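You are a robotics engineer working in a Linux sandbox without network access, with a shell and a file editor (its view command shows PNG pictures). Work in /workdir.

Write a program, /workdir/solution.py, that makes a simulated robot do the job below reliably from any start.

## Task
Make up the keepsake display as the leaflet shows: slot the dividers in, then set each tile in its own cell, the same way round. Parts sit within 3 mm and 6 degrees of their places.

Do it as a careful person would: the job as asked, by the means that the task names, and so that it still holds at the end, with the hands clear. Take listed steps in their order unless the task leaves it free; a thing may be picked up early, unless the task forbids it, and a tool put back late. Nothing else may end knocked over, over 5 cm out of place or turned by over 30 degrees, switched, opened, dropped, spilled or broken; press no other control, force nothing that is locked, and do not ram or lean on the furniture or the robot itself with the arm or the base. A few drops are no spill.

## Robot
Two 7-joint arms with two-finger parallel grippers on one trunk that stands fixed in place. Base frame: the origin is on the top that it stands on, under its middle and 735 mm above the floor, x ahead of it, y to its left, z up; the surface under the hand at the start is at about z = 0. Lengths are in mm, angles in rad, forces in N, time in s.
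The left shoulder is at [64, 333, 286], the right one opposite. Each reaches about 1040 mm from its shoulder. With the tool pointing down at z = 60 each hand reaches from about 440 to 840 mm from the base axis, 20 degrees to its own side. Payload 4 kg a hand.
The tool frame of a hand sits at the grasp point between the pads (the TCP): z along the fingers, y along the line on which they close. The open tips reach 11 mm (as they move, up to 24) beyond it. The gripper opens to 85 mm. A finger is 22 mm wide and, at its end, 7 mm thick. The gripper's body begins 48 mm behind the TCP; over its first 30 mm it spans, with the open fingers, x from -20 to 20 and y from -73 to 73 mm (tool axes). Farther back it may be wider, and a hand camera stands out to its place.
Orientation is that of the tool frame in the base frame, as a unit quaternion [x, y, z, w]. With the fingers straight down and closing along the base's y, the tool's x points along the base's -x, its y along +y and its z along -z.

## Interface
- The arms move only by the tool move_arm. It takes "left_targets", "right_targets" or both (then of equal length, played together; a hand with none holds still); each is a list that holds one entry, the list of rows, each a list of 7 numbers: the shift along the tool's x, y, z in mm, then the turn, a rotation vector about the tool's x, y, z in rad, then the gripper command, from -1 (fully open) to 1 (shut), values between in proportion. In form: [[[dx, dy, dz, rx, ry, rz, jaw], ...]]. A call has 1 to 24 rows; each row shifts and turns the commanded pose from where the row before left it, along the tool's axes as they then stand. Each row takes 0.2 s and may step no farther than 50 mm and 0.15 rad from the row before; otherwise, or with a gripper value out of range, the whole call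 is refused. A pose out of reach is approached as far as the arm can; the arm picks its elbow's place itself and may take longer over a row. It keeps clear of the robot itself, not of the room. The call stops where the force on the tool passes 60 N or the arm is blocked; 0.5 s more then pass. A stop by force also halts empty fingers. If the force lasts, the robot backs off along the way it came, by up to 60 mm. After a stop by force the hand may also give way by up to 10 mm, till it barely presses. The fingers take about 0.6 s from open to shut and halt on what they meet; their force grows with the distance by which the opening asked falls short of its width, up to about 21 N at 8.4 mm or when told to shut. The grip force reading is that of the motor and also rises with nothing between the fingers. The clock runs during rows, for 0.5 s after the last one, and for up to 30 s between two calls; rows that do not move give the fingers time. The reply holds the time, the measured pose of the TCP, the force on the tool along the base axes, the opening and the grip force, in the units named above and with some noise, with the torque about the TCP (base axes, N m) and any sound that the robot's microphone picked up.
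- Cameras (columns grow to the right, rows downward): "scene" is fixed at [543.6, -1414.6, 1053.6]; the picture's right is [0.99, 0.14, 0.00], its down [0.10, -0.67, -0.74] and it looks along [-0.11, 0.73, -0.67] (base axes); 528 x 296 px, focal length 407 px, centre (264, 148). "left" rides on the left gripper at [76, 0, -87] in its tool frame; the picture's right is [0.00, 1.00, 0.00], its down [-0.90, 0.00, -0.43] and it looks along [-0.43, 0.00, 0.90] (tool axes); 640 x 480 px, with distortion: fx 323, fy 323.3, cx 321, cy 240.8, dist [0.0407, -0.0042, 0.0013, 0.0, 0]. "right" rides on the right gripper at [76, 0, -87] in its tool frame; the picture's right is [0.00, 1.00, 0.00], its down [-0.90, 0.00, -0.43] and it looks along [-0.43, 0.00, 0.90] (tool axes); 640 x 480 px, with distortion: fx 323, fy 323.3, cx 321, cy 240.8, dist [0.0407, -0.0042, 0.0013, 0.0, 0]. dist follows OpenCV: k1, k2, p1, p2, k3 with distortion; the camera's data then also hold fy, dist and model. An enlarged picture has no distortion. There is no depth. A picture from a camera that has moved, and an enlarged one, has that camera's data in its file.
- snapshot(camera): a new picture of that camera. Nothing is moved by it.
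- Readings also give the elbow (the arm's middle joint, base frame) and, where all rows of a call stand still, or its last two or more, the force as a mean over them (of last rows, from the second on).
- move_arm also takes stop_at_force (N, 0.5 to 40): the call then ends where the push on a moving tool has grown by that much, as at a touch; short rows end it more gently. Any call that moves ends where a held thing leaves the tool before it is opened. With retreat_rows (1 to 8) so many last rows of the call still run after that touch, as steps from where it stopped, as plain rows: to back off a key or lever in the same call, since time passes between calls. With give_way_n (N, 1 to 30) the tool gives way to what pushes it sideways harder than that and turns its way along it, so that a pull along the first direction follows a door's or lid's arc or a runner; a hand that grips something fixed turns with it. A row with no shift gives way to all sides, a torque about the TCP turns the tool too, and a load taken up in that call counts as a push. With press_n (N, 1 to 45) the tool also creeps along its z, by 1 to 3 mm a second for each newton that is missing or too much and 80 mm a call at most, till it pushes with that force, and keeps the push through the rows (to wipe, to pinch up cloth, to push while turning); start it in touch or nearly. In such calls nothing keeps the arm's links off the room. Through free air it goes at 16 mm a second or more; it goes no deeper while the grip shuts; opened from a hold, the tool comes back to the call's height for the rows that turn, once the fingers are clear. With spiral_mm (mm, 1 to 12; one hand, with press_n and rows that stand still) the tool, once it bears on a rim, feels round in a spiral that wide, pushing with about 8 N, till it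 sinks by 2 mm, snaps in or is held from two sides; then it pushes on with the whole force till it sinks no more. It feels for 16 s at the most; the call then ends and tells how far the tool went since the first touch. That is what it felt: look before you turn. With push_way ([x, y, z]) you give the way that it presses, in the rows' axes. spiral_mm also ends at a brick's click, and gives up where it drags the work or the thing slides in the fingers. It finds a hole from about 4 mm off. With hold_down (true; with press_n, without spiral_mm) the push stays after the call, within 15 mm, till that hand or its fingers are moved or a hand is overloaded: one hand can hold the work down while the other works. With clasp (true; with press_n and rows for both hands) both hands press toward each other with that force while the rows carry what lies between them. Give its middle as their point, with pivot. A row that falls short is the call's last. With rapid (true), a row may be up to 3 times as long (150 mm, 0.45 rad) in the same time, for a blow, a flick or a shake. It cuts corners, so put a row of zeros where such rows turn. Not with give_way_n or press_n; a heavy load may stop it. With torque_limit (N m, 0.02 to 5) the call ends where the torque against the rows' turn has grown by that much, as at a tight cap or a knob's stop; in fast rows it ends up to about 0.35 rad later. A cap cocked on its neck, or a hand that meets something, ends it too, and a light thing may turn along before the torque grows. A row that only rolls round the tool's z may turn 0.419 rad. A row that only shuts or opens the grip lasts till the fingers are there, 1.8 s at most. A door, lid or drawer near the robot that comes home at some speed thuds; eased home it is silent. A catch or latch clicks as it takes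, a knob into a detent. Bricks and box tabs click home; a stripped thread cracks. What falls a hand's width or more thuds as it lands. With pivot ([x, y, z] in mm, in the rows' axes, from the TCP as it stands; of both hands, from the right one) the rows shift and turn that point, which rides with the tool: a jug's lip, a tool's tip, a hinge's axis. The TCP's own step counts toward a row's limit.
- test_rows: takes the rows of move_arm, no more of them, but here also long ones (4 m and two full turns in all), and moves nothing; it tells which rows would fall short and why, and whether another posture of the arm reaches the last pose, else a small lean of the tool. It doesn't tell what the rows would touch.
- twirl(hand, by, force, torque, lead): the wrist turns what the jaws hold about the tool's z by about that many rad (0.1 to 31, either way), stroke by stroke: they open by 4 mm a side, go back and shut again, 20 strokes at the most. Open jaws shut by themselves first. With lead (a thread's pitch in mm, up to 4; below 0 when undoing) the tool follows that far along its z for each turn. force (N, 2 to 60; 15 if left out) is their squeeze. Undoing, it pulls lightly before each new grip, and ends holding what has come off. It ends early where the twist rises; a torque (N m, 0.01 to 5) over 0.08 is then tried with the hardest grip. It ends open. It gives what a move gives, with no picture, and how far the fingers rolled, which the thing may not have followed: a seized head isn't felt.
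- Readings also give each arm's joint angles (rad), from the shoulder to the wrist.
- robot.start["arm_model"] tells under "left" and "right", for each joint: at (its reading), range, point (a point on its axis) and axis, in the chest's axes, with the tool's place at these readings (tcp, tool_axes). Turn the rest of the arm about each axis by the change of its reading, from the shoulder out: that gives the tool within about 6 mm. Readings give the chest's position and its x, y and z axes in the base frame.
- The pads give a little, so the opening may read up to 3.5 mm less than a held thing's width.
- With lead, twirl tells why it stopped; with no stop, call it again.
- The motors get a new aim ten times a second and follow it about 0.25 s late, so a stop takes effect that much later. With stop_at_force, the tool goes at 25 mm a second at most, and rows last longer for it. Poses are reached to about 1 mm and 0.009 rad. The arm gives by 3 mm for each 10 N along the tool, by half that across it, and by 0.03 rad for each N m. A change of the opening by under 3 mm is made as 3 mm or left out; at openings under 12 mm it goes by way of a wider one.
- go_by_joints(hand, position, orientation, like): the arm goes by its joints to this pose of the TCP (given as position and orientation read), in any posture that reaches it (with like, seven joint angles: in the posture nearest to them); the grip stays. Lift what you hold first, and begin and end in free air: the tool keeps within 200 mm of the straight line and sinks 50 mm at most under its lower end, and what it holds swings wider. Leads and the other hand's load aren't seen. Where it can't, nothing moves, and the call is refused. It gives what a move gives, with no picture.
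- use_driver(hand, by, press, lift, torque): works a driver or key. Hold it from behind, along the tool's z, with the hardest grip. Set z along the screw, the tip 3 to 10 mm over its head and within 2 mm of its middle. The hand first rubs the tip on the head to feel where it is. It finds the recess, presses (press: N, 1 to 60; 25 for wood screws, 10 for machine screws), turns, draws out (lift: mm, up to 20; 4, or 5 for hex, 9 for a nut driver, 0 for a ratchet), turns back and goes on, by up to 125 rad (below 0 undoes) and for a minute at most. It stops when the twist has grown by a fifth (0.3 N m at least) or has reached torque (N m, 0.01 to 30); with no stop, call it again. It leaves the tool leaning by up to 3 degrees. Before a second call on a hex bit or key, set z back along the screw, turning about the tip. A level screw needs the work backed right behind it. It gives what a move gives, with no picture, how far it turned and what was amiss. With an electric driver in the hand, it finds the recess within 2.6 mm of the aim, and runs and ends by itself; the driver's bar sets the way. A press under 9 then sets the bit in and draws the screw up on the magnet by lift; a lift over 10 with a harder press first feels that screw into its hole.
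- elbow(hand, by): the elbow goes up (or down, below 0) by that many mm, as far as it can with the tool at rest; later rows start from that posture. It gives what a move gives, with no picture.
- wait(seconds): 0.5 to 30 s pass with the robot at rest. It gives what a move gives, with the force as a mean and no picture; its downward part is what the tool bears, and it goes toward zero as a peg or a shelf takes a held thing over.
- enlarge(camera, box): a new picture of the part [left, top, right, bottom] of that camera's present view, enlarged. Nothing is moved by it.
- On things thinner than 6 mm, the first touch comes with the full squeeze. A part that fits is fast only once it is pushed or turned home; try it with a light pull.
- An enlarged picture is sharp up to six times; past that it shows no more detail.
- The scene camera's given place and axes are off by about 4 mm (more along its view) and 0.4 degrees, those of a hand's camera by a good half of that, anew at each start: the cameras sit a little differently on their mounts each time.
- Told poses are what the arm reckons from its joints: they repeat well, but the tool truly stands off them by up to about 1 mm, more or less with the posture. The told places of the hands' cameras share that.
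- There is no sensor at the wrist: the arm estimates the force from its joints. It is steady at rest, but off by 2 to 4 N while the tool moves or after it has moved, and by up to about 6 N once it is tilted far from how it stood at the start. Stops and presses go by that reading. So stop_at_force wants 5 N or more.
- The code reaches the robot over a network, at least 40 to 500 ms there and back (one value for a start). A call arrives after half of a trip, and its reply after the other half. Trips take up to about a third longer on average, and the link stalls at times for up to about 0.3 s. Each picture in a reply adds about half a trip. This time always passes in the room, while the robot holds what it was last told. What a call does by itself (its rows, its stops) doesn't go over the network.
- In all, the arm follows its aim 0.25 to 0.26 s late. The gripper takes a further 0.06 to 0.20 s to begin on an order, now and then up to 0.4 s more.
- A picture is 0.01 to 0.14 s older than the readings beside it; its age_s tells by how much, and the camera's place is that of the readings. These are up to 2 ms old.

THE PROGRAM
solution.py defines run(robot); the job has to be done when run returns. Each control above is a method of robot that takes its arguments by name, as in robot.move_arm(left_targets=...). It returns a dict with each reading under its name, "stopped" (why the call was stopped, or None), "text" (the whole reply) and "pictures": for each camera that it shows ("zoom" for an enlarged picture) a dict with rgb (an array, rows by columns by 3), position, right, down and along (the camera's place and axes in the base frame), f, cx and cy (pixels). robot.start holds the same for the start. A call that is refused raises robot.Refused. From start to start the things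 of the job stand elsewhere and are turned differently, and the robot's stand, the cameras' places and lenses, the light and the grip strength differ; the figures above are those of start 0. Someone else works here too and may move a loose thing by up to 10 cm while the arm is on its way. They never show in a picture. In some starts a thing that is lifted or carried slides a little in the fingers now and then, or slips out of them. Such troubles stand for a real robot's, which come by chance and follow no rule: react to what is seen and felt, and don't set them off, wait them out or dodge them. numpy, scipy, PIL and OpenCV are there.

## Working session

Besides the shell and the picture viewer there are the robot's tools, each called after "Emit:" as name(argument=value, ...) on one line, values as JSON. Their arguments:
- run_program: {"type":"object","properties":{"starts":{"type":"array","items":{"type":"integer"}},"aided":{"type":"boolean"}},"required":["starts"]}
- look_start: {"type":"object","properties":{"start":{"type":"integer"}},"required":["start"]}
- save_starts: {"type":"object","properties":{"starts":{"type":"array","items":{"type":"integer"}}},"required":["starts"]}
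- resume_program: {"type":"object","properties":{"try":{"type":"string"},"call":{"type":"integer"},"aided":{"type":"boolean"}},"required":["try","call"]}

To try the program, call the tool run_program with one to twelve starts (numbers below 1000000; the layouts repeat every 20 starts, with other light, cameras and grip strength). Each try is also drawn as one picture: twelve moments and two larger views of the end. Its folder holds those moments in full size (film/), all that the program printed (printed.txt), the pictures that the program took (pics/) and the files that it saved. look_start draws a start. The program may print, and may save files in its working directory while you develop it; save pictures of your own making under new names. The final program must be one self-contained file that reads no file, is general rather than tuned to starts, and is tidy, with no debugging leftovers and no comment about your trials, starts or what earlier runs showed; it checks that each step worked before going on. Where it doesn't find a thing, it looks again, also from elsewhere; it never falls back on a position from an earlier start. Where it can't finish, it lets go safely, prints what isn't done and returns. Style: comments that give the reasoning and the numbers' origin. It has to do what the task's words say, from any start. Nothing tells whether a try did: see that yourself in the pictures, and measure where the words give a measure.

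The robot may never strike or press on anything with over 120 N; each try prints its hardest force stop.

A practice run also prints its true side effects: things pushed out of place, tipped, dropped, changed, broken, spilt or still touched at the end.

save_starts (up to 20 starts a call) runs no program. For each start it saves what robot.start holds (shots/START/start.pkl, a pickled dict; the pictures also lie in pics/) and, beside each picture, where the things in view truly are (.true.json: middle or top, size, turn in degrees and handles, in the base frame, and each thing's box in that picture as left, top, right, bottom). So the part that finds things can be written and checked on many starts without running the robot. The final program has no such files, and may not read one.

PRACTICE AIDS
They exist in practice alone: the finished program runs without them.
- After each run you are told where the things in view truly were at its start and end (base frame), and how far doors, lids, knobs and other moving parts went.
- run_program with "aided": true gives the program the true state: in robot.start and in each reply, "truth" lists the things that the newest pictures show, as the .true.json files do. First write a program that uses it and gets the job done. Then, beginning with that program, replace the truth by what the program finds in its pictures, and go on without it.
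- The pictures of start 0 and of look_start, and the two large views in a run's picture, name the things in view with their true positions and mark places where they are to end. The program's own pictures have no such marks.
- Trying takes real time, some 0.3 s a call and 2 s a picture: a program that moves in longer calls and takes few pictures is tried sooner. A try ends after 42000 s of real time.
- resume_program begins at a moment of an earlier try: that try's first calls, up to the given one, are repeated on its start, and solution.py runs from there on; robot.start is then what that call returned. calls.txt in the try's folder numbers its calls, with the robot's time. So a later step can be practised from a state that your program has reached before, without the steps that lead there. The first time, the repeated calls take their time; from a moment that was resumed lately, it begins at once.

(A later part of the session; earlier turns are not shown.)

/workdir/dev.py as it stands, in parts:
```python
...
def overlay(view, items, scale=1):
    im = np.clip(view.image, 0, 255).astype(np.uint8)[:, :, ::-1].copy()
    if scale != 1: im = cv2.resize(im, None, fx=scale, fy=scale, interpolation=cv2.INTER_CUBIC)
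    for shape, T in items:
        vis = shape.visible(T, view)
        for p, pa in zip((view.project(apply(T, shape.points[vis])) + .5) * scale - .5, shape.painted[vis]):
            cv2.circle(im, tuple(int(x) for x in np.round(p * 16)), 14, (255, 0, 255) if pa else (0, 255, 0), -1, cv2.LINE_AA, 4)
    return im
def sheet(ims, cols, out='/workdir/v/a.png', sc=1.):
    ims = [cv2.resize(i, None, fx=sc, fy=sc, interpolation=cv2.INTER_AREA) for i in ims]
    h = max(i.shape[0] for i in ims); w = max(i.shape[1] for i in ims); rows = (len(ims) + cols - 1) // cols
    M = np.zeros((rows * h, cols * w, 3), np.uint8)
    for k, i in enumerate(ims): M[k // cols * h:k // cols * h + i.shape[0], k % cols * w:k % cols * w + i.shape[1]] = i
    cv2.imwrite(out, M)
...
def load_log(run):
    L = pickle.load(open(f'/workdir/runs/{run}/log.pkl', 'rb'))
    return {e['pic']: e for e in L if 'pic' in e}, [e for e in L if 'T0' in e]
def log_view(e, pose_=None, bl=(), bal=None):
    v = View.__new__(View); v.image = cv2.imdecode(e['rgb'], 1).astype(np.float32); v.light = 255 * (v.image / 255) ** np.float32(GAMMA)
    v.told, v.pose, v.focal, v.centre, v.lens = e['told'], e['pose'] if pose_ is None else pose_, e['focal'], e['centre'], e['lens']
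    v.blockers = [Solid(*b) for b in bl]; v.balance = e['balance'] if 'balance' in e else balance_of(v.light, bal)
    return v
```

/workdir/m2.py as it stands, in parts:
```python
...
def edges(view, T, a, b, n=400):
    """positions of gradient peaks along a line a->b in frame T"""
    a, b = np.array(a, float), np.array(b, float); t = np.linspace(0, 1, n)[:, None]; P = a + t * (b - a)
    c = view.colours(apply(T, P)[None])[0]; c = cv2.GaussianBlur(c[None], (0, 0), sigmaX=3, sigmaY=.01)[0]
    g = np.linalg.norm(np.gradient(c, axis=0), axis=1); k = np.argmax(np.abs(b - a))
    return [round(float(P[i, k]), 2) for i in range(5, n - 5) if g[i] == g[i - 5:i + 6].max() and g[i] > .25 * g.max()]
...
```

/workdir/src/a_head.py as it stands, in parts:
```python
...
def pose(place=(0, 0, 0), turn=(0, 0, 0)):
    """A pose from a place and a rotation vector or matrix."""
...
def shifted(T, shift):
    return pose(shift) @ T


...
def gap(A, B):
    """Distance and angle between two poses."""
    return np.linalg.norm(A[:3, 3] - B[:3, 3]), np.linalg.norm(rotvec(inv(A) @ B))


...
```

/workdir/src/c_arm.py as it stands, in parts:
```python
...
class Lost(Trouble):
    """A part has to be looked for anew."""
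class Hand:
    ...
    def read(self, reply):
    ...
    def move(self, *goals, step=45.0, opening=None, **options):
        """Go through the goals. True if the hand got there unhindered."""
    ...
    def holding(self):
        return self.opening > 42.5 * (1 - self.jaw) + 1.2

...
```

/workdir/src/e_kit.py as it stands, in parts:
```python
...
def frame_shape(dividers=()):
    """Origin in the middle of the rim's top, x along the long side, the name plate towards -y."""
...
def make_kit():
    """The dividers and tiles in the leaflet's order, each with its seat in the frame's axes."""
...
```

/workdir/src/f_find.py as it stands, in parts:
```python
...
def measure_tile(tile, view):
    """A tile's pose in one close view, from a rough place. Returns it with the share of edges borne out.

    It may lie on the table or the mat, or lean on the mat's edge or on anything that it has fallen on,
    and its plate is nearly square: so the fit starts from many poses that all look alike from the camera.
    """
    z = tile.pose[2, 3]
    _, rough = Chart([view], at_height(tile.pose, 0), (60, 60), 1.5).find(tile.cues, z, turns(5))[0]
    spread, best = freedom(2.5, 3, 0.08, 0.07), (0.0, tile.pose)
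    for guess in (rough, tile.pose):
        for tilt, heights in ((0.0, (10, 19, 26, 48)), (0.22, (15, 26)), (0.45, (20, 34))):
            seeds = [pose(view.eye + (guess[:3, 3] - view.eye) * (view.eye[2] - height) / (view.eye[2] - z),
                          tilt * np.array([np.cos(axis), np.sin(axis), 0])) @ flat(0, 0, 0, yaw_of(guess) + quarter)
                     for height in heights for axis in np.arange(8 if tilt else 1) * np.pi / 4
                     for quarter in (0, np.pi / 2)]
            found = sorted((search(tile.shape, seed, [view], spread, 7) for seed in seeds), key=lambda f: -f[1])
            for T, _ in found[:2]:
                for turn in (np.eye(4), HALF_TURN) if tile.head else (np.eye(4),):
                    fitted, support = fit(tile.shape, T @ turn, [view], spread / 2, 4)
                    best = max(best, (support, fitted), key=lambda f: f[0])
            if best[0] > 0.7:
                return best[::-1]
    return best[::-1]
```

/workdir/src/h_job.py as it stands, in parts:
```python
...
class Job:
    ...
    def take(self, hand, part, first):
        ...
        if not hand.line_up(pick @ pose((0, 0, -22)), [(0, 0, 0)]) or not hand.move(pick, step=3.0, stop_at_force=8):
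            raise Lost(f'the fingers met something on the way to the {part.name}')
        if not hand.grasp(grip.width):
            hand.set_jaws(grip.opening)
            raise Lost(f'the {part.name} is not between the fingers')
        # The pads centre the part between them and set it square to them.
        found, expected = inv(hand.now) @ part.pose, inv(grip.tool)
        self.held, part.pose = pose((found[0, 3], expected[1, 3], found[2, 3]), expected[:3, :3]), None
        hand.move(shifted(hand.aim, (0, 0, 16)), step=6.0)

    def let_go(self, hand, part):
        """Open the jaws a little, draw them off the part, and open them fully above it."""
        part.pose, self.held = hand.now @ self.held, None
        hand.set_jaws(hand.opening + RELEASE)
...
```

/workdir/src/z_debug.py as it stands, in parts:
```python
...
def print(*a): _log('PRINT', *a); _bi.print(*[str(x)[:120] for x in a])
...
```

Emit:
run_program(starts=[1,3,6,10])

```text
start 1: the program ran to its end; ended at 666 s after 443 calls; force stops 0; side effects: none; picture: runs/013_start1/film.png
truly, at the start (base frame, mm): long divider middle [110.0, -187.0, 21.0], turned -45.0 degrees; long divider middle [159.0, -138.0, 21.0], turned -45.0 degrees; short divider middle [209.0, -88.0, 21.0], turned -45.0 degrees; short divider middle [258.0, -39.0, 21.0], turned -45.0 degrees; cotton reel tile middle [373.0, -482.0, 28.0], turned 11.0 degrees; wooden house tile middle [727.0, -400.0, 24.0], turned 66.0 degrees; thimble tile middle [658.0, -593.0, 27.0], turned 64.0 degrees; wooden star tile middle [470.0, -474.0, 26.0], turned -46.0 degrees; holiday photo tile middle [539.0, -691.0, 25.0], turned 150.0 degrees; wooden heart tile middle [442.0, -605.0, 23.0], turned -148.0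 degrees; paper rose tile middle [771.0, -516.0, 25.0], turned -9.0 degrees; toy block tile middle [580.0, -495.0, 26.0], turned -45.0 degrees; party cork tile middle [527.0, -420.0, 29.0], turned -25.0 degrees; keepsake display leaflet middle [575.0, -111.0, 133.0], turned -45.0 degrees; keepsake frame middle [385.0, -301.0, 24.0], turned -45.0 degrees; project board middle [385.0, -301.0, 10.0], turned -45.0 degrees
truly, at the end (base frame, mm): long divider middle [364.0, -321.0, 26.0], turned -45.0 degrees; long divider middle [407.0, -279.0, 26.0], turned -45.0 degrees; short divider middle [358.0, -273.0, 26.0], turned 45.0 degrees; short divider middle [413.0, -328.0, 26.0], turned -135.0 degrees; cotton reel tile middle [377.0, -214.0, 33.0], turned -45.0 degrees; wooden house tile middle [424.0, -261.0, 31.0], turned -45.0 degrees; thimble tile middle [472.0, -309.0, 32.0], turned 135.0 degrees; wooden star tile middle [338.0, -253.0, 31.0], turned -45.0 degrees; holiday photo tile middle [385.0, -301.0, 31.0], turned -45.0 degrees; wooden heart tile middle [433.0, -348.0, 31.0], turned -45.0 degrees; paper rose tile middle [298.0, -292.0, 31.0], turned -45.0 degrees; toy block tile middle [347.0, -339.0, 31.0], turned -45.0 degrees; party cork tile middle [395.0, -386.0, 34.0], turned -45.0 degrees
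Trying again: the thimble has slipped out.
Trying again: the photo is not where it was seen.
The display is made up.

start 3: the program ran to its end; ended at 701 s after 426 calls; force stops 0; side effects: none; picture: runs/013_start3/film.png
truly, at the start (base frame, mm): long divider middle [110.0, -187.0, 21.0], turned -45.0 degrees; long divider middle [159.0, -138.0, 21.0], turned -45.0 degrees; short divider middle [209.0, -88.0, 21.0], turned -45.0 degrees; short divider middle [258.0, -39.0, 21.0], turned -45.0 degrees; cotton reel tile middle [254.0, -490.0, 19.0], turned 131.0 degrees; wooden house tile middle [643.0, -431.0, 26.0], turned -45.0 degrees; thimble tile middle [677.0, -525.0, 27.0], turned -88.0 degrees; wooden star tile middle [604.0, -356.0, 26.0], turned -140.0 degrees; holiday photo tile middle [478.0, -566.0, 26.0], turned -64.0 degrees; wooden heart tile middle [619.0, -659.0, 26.0], turned 149.0 degrees; paper rose tile middle [763.0, -459.0, 26.0], turned -110.0 degrees; toy block tile middle [556.0, -459.0, 26.0], turned 117.0 degrees; party cork tile middle [487.0, -216.0, 29.0], turned 144.0 degrees; keepsake frame middle [385.0, -301.0, 24.0], turned -45.0 degrees; keepsake display leaflet middle [575.0, -111.0, 133.0], turned -45.0 degrees; project board middle [385.0, -301.0, 10.0], turned -45.0 degrees
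truly, at the end (base frame, mm): long divider middle [364.0, -321.0, 26.0], turned -45.0 degrees; long divider middle [407.0, -279.0, 26.0], turned -45.0 degrees; short divider middle [413.0, -328.0, 26.0], turned -135.0 degrees; short divider middle [358.0, -272.0, 26.0], turned 45.0 degrees; cotton reel tile middle [377.0, -214.0, 33.0], turned 135.0 degrees; wooden house tile middle [425.0, -261.0, 31.0], turned -45.0 degrees; thimble tile middle [471.0, -309.0, 32.0], turned -45.0 degrees; wooden star tile middle [337.0, -253.0, 31.0], turned -45.0 degrees; holiday photo tile middle [386.0, -300.0, 31.0], turned -45.0 degrees; wooden heart tile middle [433.0, -348.0, 31.0], turned -45.0 degrees; paper rose tile middle [299.0, -291.0, 31.0], turned -45.0 degrees; toy block tile middle [347.0, -339.0, 31.0], turned -45.0 degrees; party cork tile middle [394.0, -387.0, 34.0], turned 135.0 degrees
Trying again: the cork has moved.
The display is made up.

start 6: the program ran to its end; ended at 703 s after 430 calls; force stops 0; side effects: none; picture: runs/013_start6/film.png
truly, at the start (base frame, mm): long divider middle [110.0, -187.0, 21.0], turned -45.0 degrees; long divider middle [159.0, -138.0, 21.0], turned -45.0 degrees; short divider middle [209.0, -88.0, 21.0], turned -45.0 degrees; short divider middle [258.0, -39.0, 21.0], turned -45.0 degrees; cotton reel tile middle [309.0, -466.0, 26.0], turned 162.0 degrees; wooden house tile middle [719.0, -395.0, 24.0], turned -180.0 degrees; thimble tile middle [680.0, -578.0, 27.0], turned 5.0 degrees; wooden star tile middle [580.0, -344.0, 26.0], turned -13.0 degrees; holiday photo tile middle [426.0, -612.0, 22.0], turned -5.0 degrees; wooden heart tile middle [603.0, -693.0, 24.0], turned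 -139.0 degrees; paper rose tile middle [787.0, -452.0, 22.0], turned 117.0 degrees; toy block tile middle [605.0, -464.0, 26.0], turned -68.0 degrees; party cork tile middle [494.0, -424.0, 29.0], turned -79.0 degrees; keepsake display leaflet middle [575.0, -111.0, 133.0], turned -45.0 degrees; keepsake frame middle [385.0, -301.0, 24.0], turned -45.0 degrees; project board middle [385.0, -301.0, 10.0], turned -45.0 degrees
truly, at the end (base frame, mm): long divider middle [407.0, -279.0, 26.0], turned -45.0 degrees; long divider middle [364.0, -321.0, 26.0], turned -45.0 degrees; short divider middle [413.0, -328.0, 26.0], turned -135.0 degrees; short divider middle [358.0, -272.0, 26.0], turned 45.0 degrees; cotton reel tile middle [378.0, -214.0, 33.0], turned 135.0 degrees; wooden house tile middle [425.0, -261.0, 31.0], turned -45.0 degrees; thimble tile middle [472.0, -309.0, 32.0], turned -45.0 degrees; wooden star tile middle [338.0, -253.0, 31.0], turned -45.0 degrees; holiday photo tile middle [386.0, -301.0, 31.0], turned -45.0 degrees; wooden heart tile middle [433.0, -348.0, 31.0], turned -45.0 degrees; paper rose tile middle [299.0, -291.0, 31.0], turned -45.0 degrees; toy block tile middle [348.0, -339.0, 31.0], turned -45.0 degrees; party cork tile middle [395.0, -387.0, 34.0], turned -45.0 degrees
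Trying again: the cotton reel is not where it was seen.
The display is made up.

start 10: the program ran to its end; ended at 672 s after 460 calls; force stops 0; side effects: none; picture: runs/013_start10/film.png
truly, at the start (base frame, mm): long divider middle [110.0, -187.0, 21.0], turned -45.0 degrees; long divider middle [159.0, -138.0, 21.0], turned -45.0 degrees; short divider middle [209.0, -88.0, 21.0], turned -45.0 degrees; short divider middle [258.0, -39.0, 21.0], turned -45.0 degrees; cotton reel tile middle [409.0, -495.0, 28.0], turned -25.0 degrees; wooden house tile middle [789.0, -454.0, 23.0], turned -17.0 degrees; thimble tile middle [648.0, -564.0, 27.0], turned -45.0 degrees; wooden star tile middle [555.0, -353.0, 26.0], turned 128.0 degrees; holiday photo tile middle [574.0, -580.0, 26.0], turned -43.0 degrees; wooden heart tile middle [535.0, -707.0, 22.0], turned -31.0 degrees; paper rose tile middle [723.0, -537.0, 26.0], turned -38.0 degrees; toy block tile middle [580.0, -495.0, 26.0], turned -45.0 degrees; party cork tile middle [509.0, -424.0, 29.0], turned -45.0 degrees; keepsake display leaflet middle [591.0, -118.0, 133.0], turned -44.0 degrees; keepsake frame middle [385.0, -301.0, 24.0], turned -45.0 degrees; project board middle [385.0, -301.0, 10.0], turned -45.0 degrees
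truly, at the end (base frame, mm): long divider middle [364.0, -321.0, 26.0], turned -45.0 degrees; long divider middle [407.0, -279.0, 26.0], turned -45.0 degrees; short divider middle [413.0, -327.0, 26.0], turned -135.0 degrees; short divider middle [358.0, -273.0, 26.0], turned 45.0 degrees; cotton reel tile middle [377.0, -213.0, 33.0], turned 135.0 degrees; wooden house tile middle [425.0, -261.0, 31.0], turned -44.0 degrees; thimble tile middle [471.0, -308.0, 32.0], turned 135.0 degrees; wooden star tile middle [338.0, -253.0, 31.0], turned -46.0 degrees; holiday photo tile middle [386.0, -299.0, 31.0], turned -45.0 degrees; wooden heart tile middle [433.0, -348.0, 31.0], turned -45.0 degrees; paper rose tile middle [300.0, -292.0, 31.0], turned -44.0 degrees; toy block tile middle [347.0, -339.0, 31.0], turned -45.0 degrees; party cork tile middle [394.0, -387.0, 34.0], turned -45.0 degrees
Trying again: the heart is not between the fingers.
The display is made up.
```

```bash
cd /workdir; for s in 1 3 6 10; do echo "#### $s"; grep -n -B9 -A14 "PRINT Trying" runs/013_start$s/log.txt | cut -c1-210; done | head -170
```

```text
#### 1
264-    at [ 657.88 -593.25   18.98] [  -0.5    -0.07 -116.52]
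265-    mv r 16 [ 658.5 -592.7   98.7] e [0.18 0.18 1.2 ] 2.1 F [-1.2  0.9  0.8] op 84.8 0.0   
266-   fit take [75] [ 0.1   0.09 -0.14] [ 0.13 -0.07  0.07] 0.86
267-    mv r 2 [ 658.4 -592.5   98.2] e [0.08 0.38 0.7 ] 2.1 F [-1.4  0.8  0.8] op 35.2 0.0   
268-    mv r 3 [ 658.  -593.4   74.4] e [-0.11 -0.26  0.04] 4.2 F [-0.7  0.9  2.2] op 35.2 0.2   
269-    mv r 8 [ 658.3 -592.4   52.3] e [ 0.27  0.81 -0.06] 3.7 F [-1.9 -0.2  2.5] op 35.2 0.0 {'stop_at_force': 8}  
270-    mv r 4 [ 658.6 -592.7   53.1] e [0.57 0.51 0.74] 3.7 F [-2.8  0.1 -0.1] op 17.9 6.0   
271-    mv r 3 [ 658.1 -592.8   68.8] e [0.07 0.41 0.44] 3.7 F [-2.3  0.6 -1.6] op 15.4 0.0  stopped in row 3 (right hand): the held thing left the tool; the commanded pose is now the measured one ['stopped in 
272-    mv r 11 [ 471.3 -308.1   99.1] e [-0.35  0.49  0.86] 4.0 F [0.4 0.7 2.5] op 15.4 0.0   
273:PRINT Trying again: the thimble has slipped out.
274-    mv r 2 [ 471.6 -308.7  149. ] e [-0.05 -0.11  0.76] 5.7 F [0.1 0.2 2.2] op 15.4 0.0   
275-    mv r 2 [ 471.6 -308.4  148.8] e [-0.05  0.19  0.56] 3.2 F [-0.1  1.2  2.3] op 84.8 0.0   
276-    mv r 1 [ 471.6 -308.3  161. ] e [-0.05  0.29  1.  ] 3.3 F [-0.1  2.1  1. ] op 85.1 0.1   
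277-    swing r True [ 471.65 -308.59  160.  ] [ 0.55 -0.31 -0.1 ] tilt 0 
278-    mv r 4 [ 430.4 -332.4  326.6] e [-0.79 -0.46  1.36] 4.6 F [0.3 1.2 0.4] op 85.1 0.0   
279-    find purple 0.68 [ 659. -593.] 65 | 0.16 [ 671. -559.] 75 | 0.13 [ 627. -578.] -35 |
280-    find blue sky 0.72 [ 470. -472.] -45 | 0.13 [ 519. -720.] 45 | 0.09 [ 548. -699.] -5 |
281-    find white pine 0.47 [ 533. -697.] 15 | 0.12 [ 472. -461.] 45 | 0.08 [ 576. -480.] 75 |
282-    find white 0.39 [ 444. -607.] -45 | 0.20 [ 599. -495.] -45 | 0.11 [ 572. -518.] -25 |
283-    find pink 0.57 [ 767. -514.] -5 | 0.29 [ 576. -489.] -45 | 0.09 [ 599. -516.] -45 |
284-    find red 0.51 [ 578. -495.] -45 | 0.28 [ 468. -610.] 5 | 0.27 [ 455. -643.] 95 |
285-    find teal 0.72 [ 527. -419.] -25 | 0.26 [ 495. -620.] 85 | 0.26 [ 603. -648.] 25 |
286-    mv r 10 [ 641.8 -602.3  105.5] e [0.15 1.   1.2 ] 3.0 F [-1.1  0.7  1.5] op 85.1 0.1   
287-   fit measure_tile [77] [-0.98 -0.54  2.07] [ -0.7   -0.44 178.51] 0.74
--
348-      frame 95 [-0.01 -0.25  0.16] [-0.01  0.07  0.06]
349-      frame 96 [-0.45 -1.02  0.34] [-0.12  0.01 -0.02]
350-   fit insert [95, 96] [ 0.01  0.08 -0.08] [-0.06 -0.11 -0.66] 0.71
351-== photo real 514
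352-    mv r 1 [ 341.9 -254.   160.5] e [0.62 0.27 0.5 ] 4.0 F [-0.5  0.2  2.2] op 85.1 0.0   
353-    swing r True [ 341.28 -254.27  160.  ] [-0.08 -0.53 -0.3 ] tilt 5 
354-    mv r 14 [ 525.7 -681.3  104. ] e [ 0.69  0.41 -0.3 ] 7.7 F [-0.6  0.4 -1.8] op 85.1 0.1   
355-   fit measure_tile [97] [0.36 1.7  1.1 ] [ 14.08  -5.45 -15.14] 0.51
356-    at [ 536.32 -697.18   17.1 ] [ 13.36  -7.31 -30.11]
357:PRINT Trying again: the photo is not where it was seen.
358-    mv r 2 [ 525.6 -681.5  154.9] e [0.59 0.21 0.6 ] 5.3 F [-0.1 -1.7  0.3] op 85.1 0.0   
359-    mv r 2 [ 525.6 -681.6  154.4] e [0.59 0.11 0.1 ] 6.3 F [-0.3 -1.6  0.3] op 85.1 0.0   
360-    mv r 4 [ 486.4 -639.5  321.3] e [-0.76 -0.13 -0.26] 2.6 F [ 1.4  1.2 -0.1] op 85.1 0.3   
361-    find white pine 0.15 [ 538. -701.] -15 | 0.07 [ 569. -716.] -35 | 0.02 [ 884. -593.] 15 |
362-    find white 0.66 [ 442. -605.] 115 | 0.05 [ 555. -493.] 45 | 0.04 [ 603. -894.] 5 |
363-    find pink 0.60 [ 769. -517.] 75 | 0.14 [ 447. -593.] 15 | 0.10 [ 748. -487.] 125 |
364-    find red 0.40 [ 415. -616.] 5 | 0.37 [ 446. -631.] 85 | 0.35 [ 451. -588.] 45 |
365-    find teal 0.45 [ 527. -427.] -5 | 0.07 [ 572. -714.] -45 | 0.07 [ 536. -724.] 85 |
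366-    mv r 1 [ 517.3 -614.6  319.8] e [0.64 0.77 0.48] 4.3 F [-0.5  1.1  1.3] op 85.1 0.1   
367-    find white pine 0.34 [ 536. -699.] -15 | 0.05 [ 563. -506.] 65 | 0.04 [ 599. -504.] 5 |
368-    find white 0.67 [ 442. -605.] 115 | 0.07 [ 563. -485.] 45 | 0.05 [ 595. -508.] 65 |
369-    find pink 0.61 [ 767. -519.] 85 | 0.13 [ 447. -593.] 15 | 0.12 [ 752. -487.] 125 |
370-    find red 0.64 [ 580. -497.] -45 | 0.40 [ 413. -610.] -5 | 0.39 [ 440. -633.] 85 |
371-    find teal 0.50 [ 529. -425.] -5 | 0.13 [ 527. -716.] 55 | 0.09 [ 565. -720.] -5 |
#### 3
463-   fit insert [132, 133] [ 0.16  0.45 -0.02] [0.21 0.08 0.2 ] 0.74
464-== cork real 741
465-    mv r 4 [ 470.4 -226.3  103.9] e [-0.09  0.4   0.05] 2.8 F [ 0.6 -1.   0.8] op 85.1 0.1   
466-   fit measure_tile [134] [-0.13  1.02  2.45] [ 0.5  -0.63  9.28] 0.76
467-    at [ 487.88 -215.87   18.45] [  0.22  -0.79 -35.66]
468-    mv l 1 [ 330.2 -153.4  271.4] e [-0.11 -0.39  0.36] 3.4 F [ 0.5 -1.6 -2. ] op 85.1 0.1   
469-    swing l True [274.39 149.92 340.  ] [-0.19 -0.22  0.1 ] tilt 0 
470-    mv r 15 [ 487.5 -216.    99.8] e [ 0.76 -0.18  0.02] 0.7 F [ 0.7 -1.4  0.9] op 85.1 0.1   
471-   fit take [135] [0.45 1.44 0.49] [-0.19  0.42  0.78] 0.05
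472:PRINT Trying again: the cork has moved.
473-    mv r 2 [ 486.7 -215.8  150.6] e [-0.04  0.02  0.82] 2.5 F [ 1.2 -0.4  0.7] op 85.1 0.0   
474-    mv r 2 [ 486.6 -215.9  149.8] e [-0.14 -0.08  0.02] 1.9 F [ 1.3 -0.2  0.8] op 85.1 0.0   
475-    mv r 1 [ 486.6 -215.9  160.3] e [-0.14 -0.08  0.3 ] 3.1 F [ 0.3 -0.5  0.6] op 85.1 0.0   
476-    swing r True [ 486.74 -215.82  160.  ] [-0.44  0.32  0.6 ] tilt 1 
477-    mv r 4 [ 510.5 -257.   325.5] e [ 0.19 -0.61  0.58] 2.1 F [ 1.8 -0.1 -0.1] op 85.1 0.0   
478-    find teal 0.63 [ 502. -240.] -25 | 0.17 [ 483. -272.] 55 | 0.16 [ 371. -312.] 45 |
479-    mv r 5 [ 512.1 -257.1  103.4] e [-0.05 -0.34 -0.45] 2.0 F [-1.  -0.5  1.5] op 85.1 0.1   
480-   fit measure_tile [137] [2.68 0.5  2.83] [  0.61  -0.26 172.4 ] 0.81
481-    at [ 504.76 -240.67   18.83] [  0.48  -0.34 147.45]
482-    mv r 24 [ 506.7 -245.1  102. ] e [-0.07 -0.45  1.01] 6.2 F [1.1 1.1 0.6] op 85.1 0.0   
483-    mv r 7 [ 505.  -241.6  101.2] e [-0.15 -0.44  1.04] 3.9 F [ 1.7 -0.4  1.3] op 85.1 0.1   
484-   fit take [138] [ 0.46 -0.15  0.56] [-0.17  0.22  0.14] 0.88
485-    mv r 2 [ 505.3 -241.5  101.4] e [ 0.15 -0.34  1.24] 5.0 F [ 1.7 -0.3  1.4] op 40.1 0.1   
486-    mv r 3 [ 505.2 -242.1   78.6] e [ 0.23 -0.73  0.62] 7.5 F [-0.9 -0.3  1.5] op 40.1 0.1   
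#### 6
191-    mv r 3 [ 415.7 -325.5   67.2] e [ 0.4  -0.1   0.37] 1.8 F [-1.5 -0.9 -0.8] op 10.9 0.1   
192-    mv r 1 [ 415.6 -324.9  102.8] e [0.3  0.5  0.97] 3.5 F [-0.4 -0.9 -0.5] op 85.1 0.1   
193-      frame 58 [ 0.16  0.04 -0.13] [-0.05  0.02 -0.03]
194-      frame 59 [0.48 0.31 0.56] [-0.09 -0.02 -0.04]
195-   fit insert [58, 59] [-0.03  0.16  0.04] [ 0.21  0.03 -0.02] 0.75
196-== cotton reel real 358
197-    mv r 5 [ 300.4 -484.7  104.3] e [-0.25 -0.02  0.25] 4.8 F [ 0.2 -1.   0. ] op 85.1 0.1   
198-   fit measure_tile [60] [-29.11 -35.47   9.15] [25.64  5.91 -1.87] 0.17
199-    at [ 272.68 -494.08   25.15] [ 26.28   2.56 -16.44]
200:PRINT Trying again: the cotton reel is not where it was seen.
201-    mv r 2 [ 300.7 -484.3  155. ] e [0.05 0.38 0.95] 4.4 F [-0.9 -0.7  0.1] op 85.1 0.0   
202-    mv r 2 [ 300.7 -484.4  154.5] e [0.05 0.28 0.45] 4.9 F [-1.  -0.7  0.1] op 85.1 0.0   
203-    mv r 1 [ 300.9 -484.2  160.5] e [0.25 0.48 0.5 ] 4.9 F [-0.5 -0.5 -0.2] op 85.1 0.1   
204-    swing r True [ 300.65 -484.68  160.  ] [-0.15 -0.12 -0.1 ] tilt 0 
205-    mv r 4 [ 277.8 -501.8  325.4] e [-0.01  0.32  0.35] 4.0 F [0.6 0.3 0.2] op 85.1 0.0   
206-    find yellow 0.67 [ 234. -497.] -5 | 0.42 [ 198. -491.] -5 | 0.41 [ 270. -503.] -5 |
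207-    find green 0.15 [ 506. -666.] -45 | 0.13 [ 527. -696.] -45 | 0.13 [ 480. -641.] 125 |
208-    find purple 0.39 [ 662. -572.] -25 | 0.09 [ 677. -540.] 85 | 0.05 [ 448. -600.] 95 |
209-    find blue sky 0.08 [ 431. -630.] 5 | 0.02 [ 446. -598.] -15 | 0.02 [ 397. -618.] -35 |
210-    find white pine 0.63 [ 427. -613.] -5 | 0.06 [ 594. -458.] 25 | 0.04 [ 622. -481.] -25 |
211-    find white 0.54 [ 608. -695.] -45 | 0.09 [ 611. -479.] 95 | 0.04 [ 605. -443.] 15 |
212-    find pink 0.06 [ 607. -462.] 115 | 0.02 [ 397. -605.] 75 | 0.01 [ 622. -494.] 45 |
213-    find red 0.63 [ 605. -464.] 115 | 0.33 [ 601. -719.] 45 | 0.26 [ 618. -681.] 125 |
214-    find teal 0.76 [ 494. -422.] 95 | 0.17 [ 433. -632.] 85 | 0.08 [ 469. -626.] 5 |
#### 10
394-   fit take [109] [-0.14 -0.21 -0.02] [-0.14 -0.02  0.03] 0.86
395-    way red 0.310
396-    mv r 2 [ 525.  -716.6   90.5] e [-0.2   0.14 -0.  ] 3.9 F [-0.2  1.   2.8] op 40.3 0.0   
397-    mv r 3 [ 527.7 -713.    68.7] e [-0.3   0.67  0.94] 4.2 F [1.  0.4 0.7] op 40.3 0.0   
398-    mv r 2 [ 528.8 -713.9   67.9] e [ 0.8  -0.23  0.14] 4.2 F [ 0.9  1.1 -0.2] op 40.3 0.0   
399-    mv r 2 [ 527.7 -713.6   67.6] e [-0.3   0.07 -0.16] 4.2 F [-0.1  2.6  1.1] op 40.3 0.0   
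400-    mv r 8 [ 530.9 -710.7   46.3] e [0.13 0.13 0.18] 4.2 F [0.4 0.7 0.5] op 40.3 0.1 {'stop_at_force': 8}  
401-    mv r 4 [ 530.9 -710.7   46.1] e [ 0.13  0.13 -0.02] 4.2 F [0.5 0.6 0.4] op 20.5 0.0   
402-    mv r 2 [ 530.9 -710.7   46.1] e [ 0.13  0.13 -0.02] 4.2 F [0.5 0.6 0.3] op 40.3 0.1   
403:PRINT Trying again: the heart is not between the fingers.
404-    mv r 2 [ 531.  -711.2   96.6] e [ 0.23 -0.37  0.48] 4.2 F [-0.8  1.2  2. ] op 40.3 0.0   
405-    mv r 2 [ 530.8 -711.    96.4] e [ 0.03 -0.17  0.28] 4.2 F [-0.5  1.3  1.9] op 85.3 0.1   
406-    mv r 6 [ 466.3 -663.9  320.3] e [-0.12 -0.04 -0.65] 6.2 F [-0.7  1.1  0.2] op 85.3 0.1   
407-    find white 0.74 [ 458. -700.] -45 | 0.06 [ 564. -484.] 45 | 0.05 [ 598. -509.] 65 |
408-    find pink 0.70 [ 719. -536.] -45 | 0.16 [ 467. -683.] 95 | 0.14 [ 452. -715.] 45 |
409-    find red 0.68 [ 576. -492.] -45 | 0.36 [ 435. -711.] 5 | 0.35 [ 467. -726.] 85 |
410-    find teal 0.42 [ 508. -425.] 45 | 0.04 [ 759. -479.] 65 | 0.04 [ 588. -694.] -45 |
411-    mv r 8 [ 441.2 -711.1  103.8] e [-0.14 -0.25 -0.5 ] 6.7 F [ 1.4  0.2 -1. ] op 85.3 0.0   
412-   fit measure_tile [111] [-0.24  0.1  -6.44] [0.3  0.14 6.28] 0.75
413-    at [ 458.09 -700.19    9.56] [  0.34   0.01 -38.54]
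414-    way red 0.284
415-    mv r 9 [ 457.8 -701.8   85.7] e [ 0.28 -0.64 -0.16] 6.0 F [-2.   0.5 -0.3] op 85.3 0.1   
416-   fit take [112] [ 0.32 -0.14  0.6 ] [-0.19 -0.22 -0.01] 0.85
417-    way red 0.312
```

View /workdir/runs/013_start1/film.png

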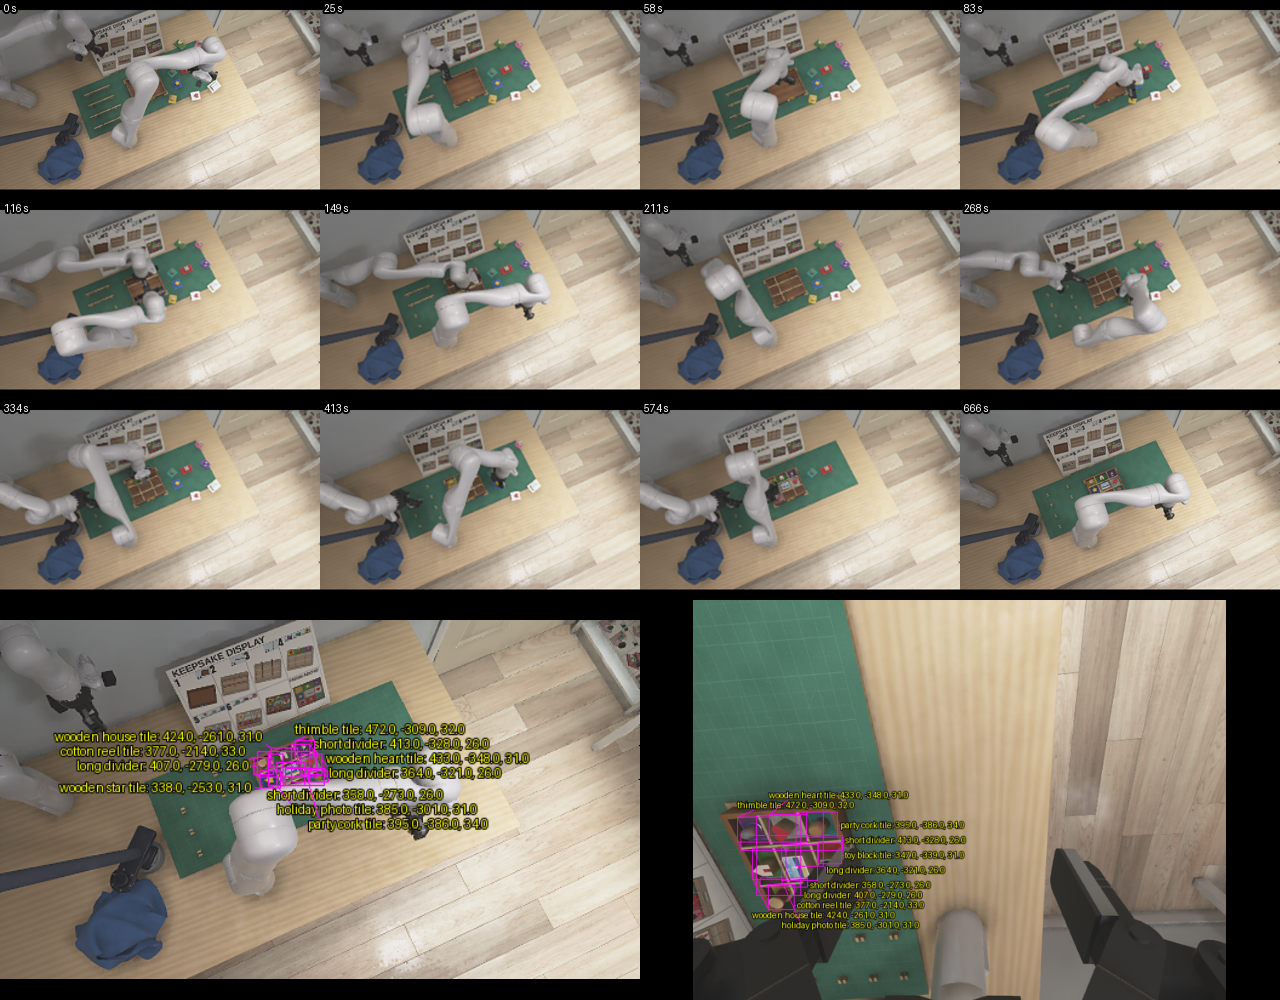

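```bash
cd /workdir && sed -n 371,420p runs/013_start1/log.txt | cut -c1-190; cat > s17.py <<'EOF'
from dev import *
run=sys.argv[1]; ns=[int(x) for x in sys.argv[2:]]
pics,fits=load_log(run); d,t=make_kit(); kit={p.name:p for p in d+t}
ims=[]
for n in ns:
    fs=[f for f in fits if n in f['n']]
    if fs:
        f=fs[-1]; i=f['n'].index(n); v=log_view(pics[n],f['poses'][i],f['bl'][i])
        ims.append(overlay(v,[(kit[f['part']].shape if f['part'] in kit else frame_shape(),f['T'])])); print(n,f['who'],f['part'],round(f['s'],2))
    else: ims.append(overlay(log_view(pics[n]),[]))
sheet(ims,2)
EOF
python3 s17.py 013_start1 97 102 103 104
```

```text
    find teal 0.50 [ 529. -425.] -5 | 0.13 [ 527. -716.] 55 | 0.09 [ 565. -720.] -5 |
    mv r 4 [ 568.4 -476.6  324. ] e [-0.53 -0.89  0.04] 2.8 F [0.7 2.3 2.5] op 85.1 0.1   
    find white pine 0.43 [ 536. -699.] -15 | 0.04 [ 582. -516.] 65 | 0.04 [ 557. -491.] 25 |
    find white 0.66 [ 442. -605.] 115 | 0.11 [ 561. -487.] 25 | 0.09 [ 593. -510.] 85 |
    find pink 0.62 [ 769. -517.] -15 | 0.11 [ 580. -497.] -45 | 0.10 [ 440. -595.] 45 |
    find red 0.67 [ 580. -497.] -45 | 0.40 [ 415. -595.] -45 | 0.39 [ 440. -633.] 85 |
    find teal 0.64 [ 529. -421.] -25 | 0.14 [ 527. -716.] 55 | 0.09 [ 565. -720.] -5 |
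    mv r 5 [ 362.4 -472.3  325. ] e [ 1.1   0.3  -0.24] 3.3 F [1.5 0.9 0.8] op 85.1 0.1   
    find white pine 0.43 [ 536. -699.] -15 | 0.14 [ 339. -268.] 15 | 0.09 [ 307. -283.] 25 |
    find white 0.67 [ 442. -605.] 115 | 0.10 [ 568. -480.] 85 | 0.09 [ 593. -514.] 5 |
    find pink 0.62 [ 769. -517.] -15 | 0.10 [ 444. -595.] 85 | 0.09 [ 580. -497.] -45 |
    find red 0.68 [ 578. -495.] -45 | 0.38 [ 440. -633.] 85 | 0.37 [ 415. -607.] 15 |
    find teal 0.67 [ 529. -421.] -25 | 0.14 [ 527. -716.] 55 | 0.09 [ 565. -720.] -5 |
    mv r 9 [ 546.1 -680.6  105. ] e [1.09 0.51 0.7 ] 3.4 F [-0.5  1.2  1. ] op 85.1 0.0   
   fit measure_tile [102] [ 2.53 10.01  1.71] [ 12.53  -5.31 -15.03] 0.89
    at [ 540.57 -689.72   17.71] [ 11.83  -6.96 -30.02]
    way sky -0.228
    mv r 12 [ 528.5 -701.7   90.8] e [ 0.6   0.44 -0.42] 5.2 F [-0.9  0.3  1.4] op 85.1 0.0   
   fit take [103] [-0.06  0.25  0.31] [-0.07 -0.21 -0.  ] 0.85
    way sky 0.256
    mv r 2 [ 528.5 -701.7   90.8] e [ 0.6   0.44 -0.42] 5.2 F [-0.8  0.3  1.4] op 50.6 0.1   
    mv r 3 [ 531.3 -698.8   69.5] e [-0.41 -0.21  0.39] 3.3 F [-0.6 -0.2  1.3] op 50.6 0.0   
    mv r 8 [ 535.3 -695.8   47.6] e [-0.07 -0.84 -0.12] 4.8 F [-1.4 -1.8  3.2] op 50.6 0.1 {'stop_at_force': 8}  
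    mv r 4 [ 535.1 -695.5   47.3] e [-0.27 -0.54 -0.42] 4.8 F [-1.7 -1.5  3.7] op 33.9 16.8   
    mv r 3 [ 534.8 -694.8   62.8] e [-0.57  0.16 -0.92] 4.8 F [ 1.2  0.1 -1. ] op 33.9 17.1   
    mv r 24 [ 385.8 -300.4   94.3] e [ 0.57 -0.07 -0.06] 4.6 F [-1.7  0.3  1.3] op 33.9 17.0   
      frame 104 [ 0.27  0.48 -0.23] [0.02 0.11 0.04]
      frame 105 [-0.36 -0.84  0.3 ] [-0.11 -0.   -0.02]
   fit sight [104, 105] [-0.29  0.23 -0.34] [ 0.28 -0.41 -0.36] 0.60
    mv r 2 [ 385.3 -301.5   81.5] e [-0.79 -0.87 -0.96] 5.4 F [-1.1  1.   1.9] op 33.9 17.3 {'stop_at_force': 8}  
      frame 106 [0.29 0.46 0.05] [-0.03  0.03  0.06]
      frame 107 [-0.39 -0.85  0.34] [-0.1  -0.01 -0.02]
   fit sight [106, 107] [-0.04  0.31  0.53] [0.29 0.04 0.17] 0.61
    mv r 1 [ 385.9 -301.7   80.1] e [-0.08 -0.94 -0.11] 5.0 F [-1.3  2.4  0.9] op 33.9 16.7   
    mv r 2 [ 385.8 -301.4   80. ] e [-0.18 -0.64 -0.21] 5.0 F [-1.4  1.2  0.7] op 33.9 16.6   
    mv r 6 [ 386.3 -300.6   72.4] e [0.32 0.16 0.19] 6.2 F [0.6 1.4 2.4] op 33.9 17.0 {'stop_at_force': 6}  
      frame 108 [ 0.35  0.45 -0.1 ] [-0.02  0.01  0.02]
      frame 109 [-0.45 -0.87  0.44] [-0.11 -0.05 -0.02]
   fit sight [108, 109] [ 0.27 -0.77 -0.76] [-0.49 -0.26 -0.29] 0.71
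    mv r 5 [ 385.6 -301.4   62.5] e [-0.38 -0.64  0.21] 4.6 F [0.1 0.  1.5] op 33.9 16.9 {'stop_at_force': 7}  
    mv r 2 [ 385.6 -301.4   62.5] e [-0.38 -0.64  0.21] 4.6 F [ 0.  -0.1  1.8] op 41.3 0.1   
    mv r 3 [ 386.1 -300.8   82.5] e [-0.15 -0.16  0.22] 6.0 F [-0.1  0.2 -2.1] op 41.3 0.0   
    mv r 1 [ 386.2 -300.5  117.5] e [-0.05  0.14  0.22] 4.4 F [-1.5 -0.6  1.4] op 85.1 0.1   
      frame 110 [0.29 0.09 0.11] [0.01 0.06 0.04]
      frame 111 [-0.54 -0.96  0.48] [-0.09  0.04  0.  ]
   fit insert [110, 111] [ 0.05 -0.78 -0.05] [-0.04 -0.06 -0.29] 0.78
== heart real 601
    mv r 1 [ 386.3 -300.8  160.2] e [ 0.05 -0.16  0.2 ] 2.9 F [-0.7 -1.8  0.1] op 85.1 0.2   
    swing r True [ 386.25 -300.64  160.  ] [ 0.25 -0.66  0.5 ] tilt 1 
    mv r 9 [ 443.7 -624.1  104.3] e [ 0.82  1.2  -0.  ] 2.8 F [-0.4 -1.1  1.1] op 85.1 0.0   
97 measure_tile photo 0.51
102 measure_tile photo 0.89
103 take photo 0.85
104 sight photo 0.6
```

View /workdir/v/a.png

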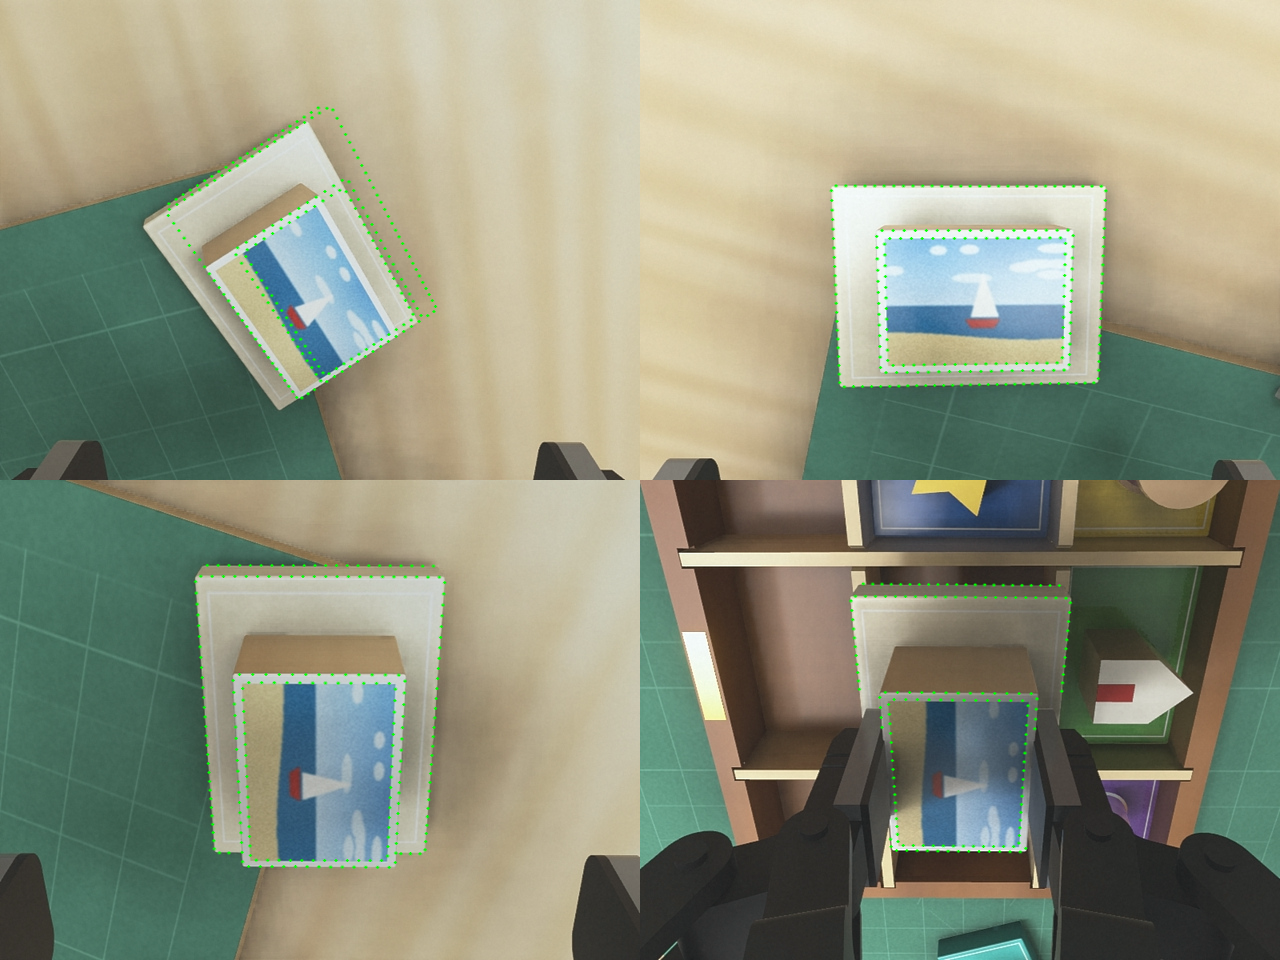

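```bash
cd /workdir && python3 - <<'EOF'
p='src/f_find.py'; s=open(p).read()
old=s[s.index("    for guess in (rough, tile.pose):"):]
new='''    # The colours can put it off by a few mm, and then the fit may catch on the wrong one of two parallel edges.
    for guess in (rough, *[rough @ pose((0, side, 0)) for side in (-6, 6)], tile.pose):
'''+old.split('\n',1)[1]
s=s.replace(old,new); open(p,'w').write(s)
p='src/h_job.py'; s=open(p).read()
s=s.replace('''        hand.move(shifted(hand.aim, (0, 0, 16)), step=6.0)

''','''        hand.move(shifted(hand.aim, (0, 0, 16)), step=6.0)
        if not hand.holding():
            raise Lost(f'the {part.name} has slipped out')

''')
open(p,'w').write(s)
EOF
cat > s18.py <<'EOF'
from dev import *
d,t=make_kit(); kit={p.name:p for p in d+t}
for run in sys.argv[1:]:
    pics,fits=load_log(run); out=[]
    for f in fits:
        if f['who']=='measure_tile':
            v=log_view(pics[f['n'][0]],f['poses'][0],f['bl'][0]); tile=kit[f['part']]; tile.pose=f['T0']; t0=time.time()
            T,s=measure_tile(tile,v); out.append('%s %.2f>%.2f d%.1f %.1fs'%(f['part'][:5],f['s'],s,gap(T,f['T'])[0],time.time()-t0))
    print(run,' | '.join(out))
EOF
python3 s18.py 013_start1 013_start6; ./build.sh dev
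```

```text
013_start1 cotto 0.88>0.88 d0.0 0.3s | house 0.85>0.85 d0.0 0.4s | thimb 0.89>0.89 d0.0 0.3s | thimb 0.74>0.74 d0.2 0.3s | star 0.80>0.80 d0.0 0.4s | photo 0.51>0.84 d7.6 2.7s | photo 0.89>0.89 d0.0 0.5s | heart 0.89>0.89 d0.0 0.3s | rose 0.86>0.86 d0.0 0.3s | toy b 0.76>0.76 d0.0 0.4s | cork 0.76>0.75 d0.0 0.3s
013_start6 cotto 0.17>0.19 d12.9 6.4s | cotto 0.87>0.87 d0.0 0.3s | house 0.82>0.81 d0.0 0.4s | thimb 0.69>0.68 d0.0 6.2s | star 0.73>0.73 d0.0 0.4s | photo 0.85>0.84 d0.0 0.5s | heart 0.88>0.88 d0.0 0.3s | rose 0.89>0.89 d0.0 0.3s | toy b 0.76>0.76 d0.0 0.4s | cork 0.70>0.70 d0.0 0.3s
1685 solution.py
```

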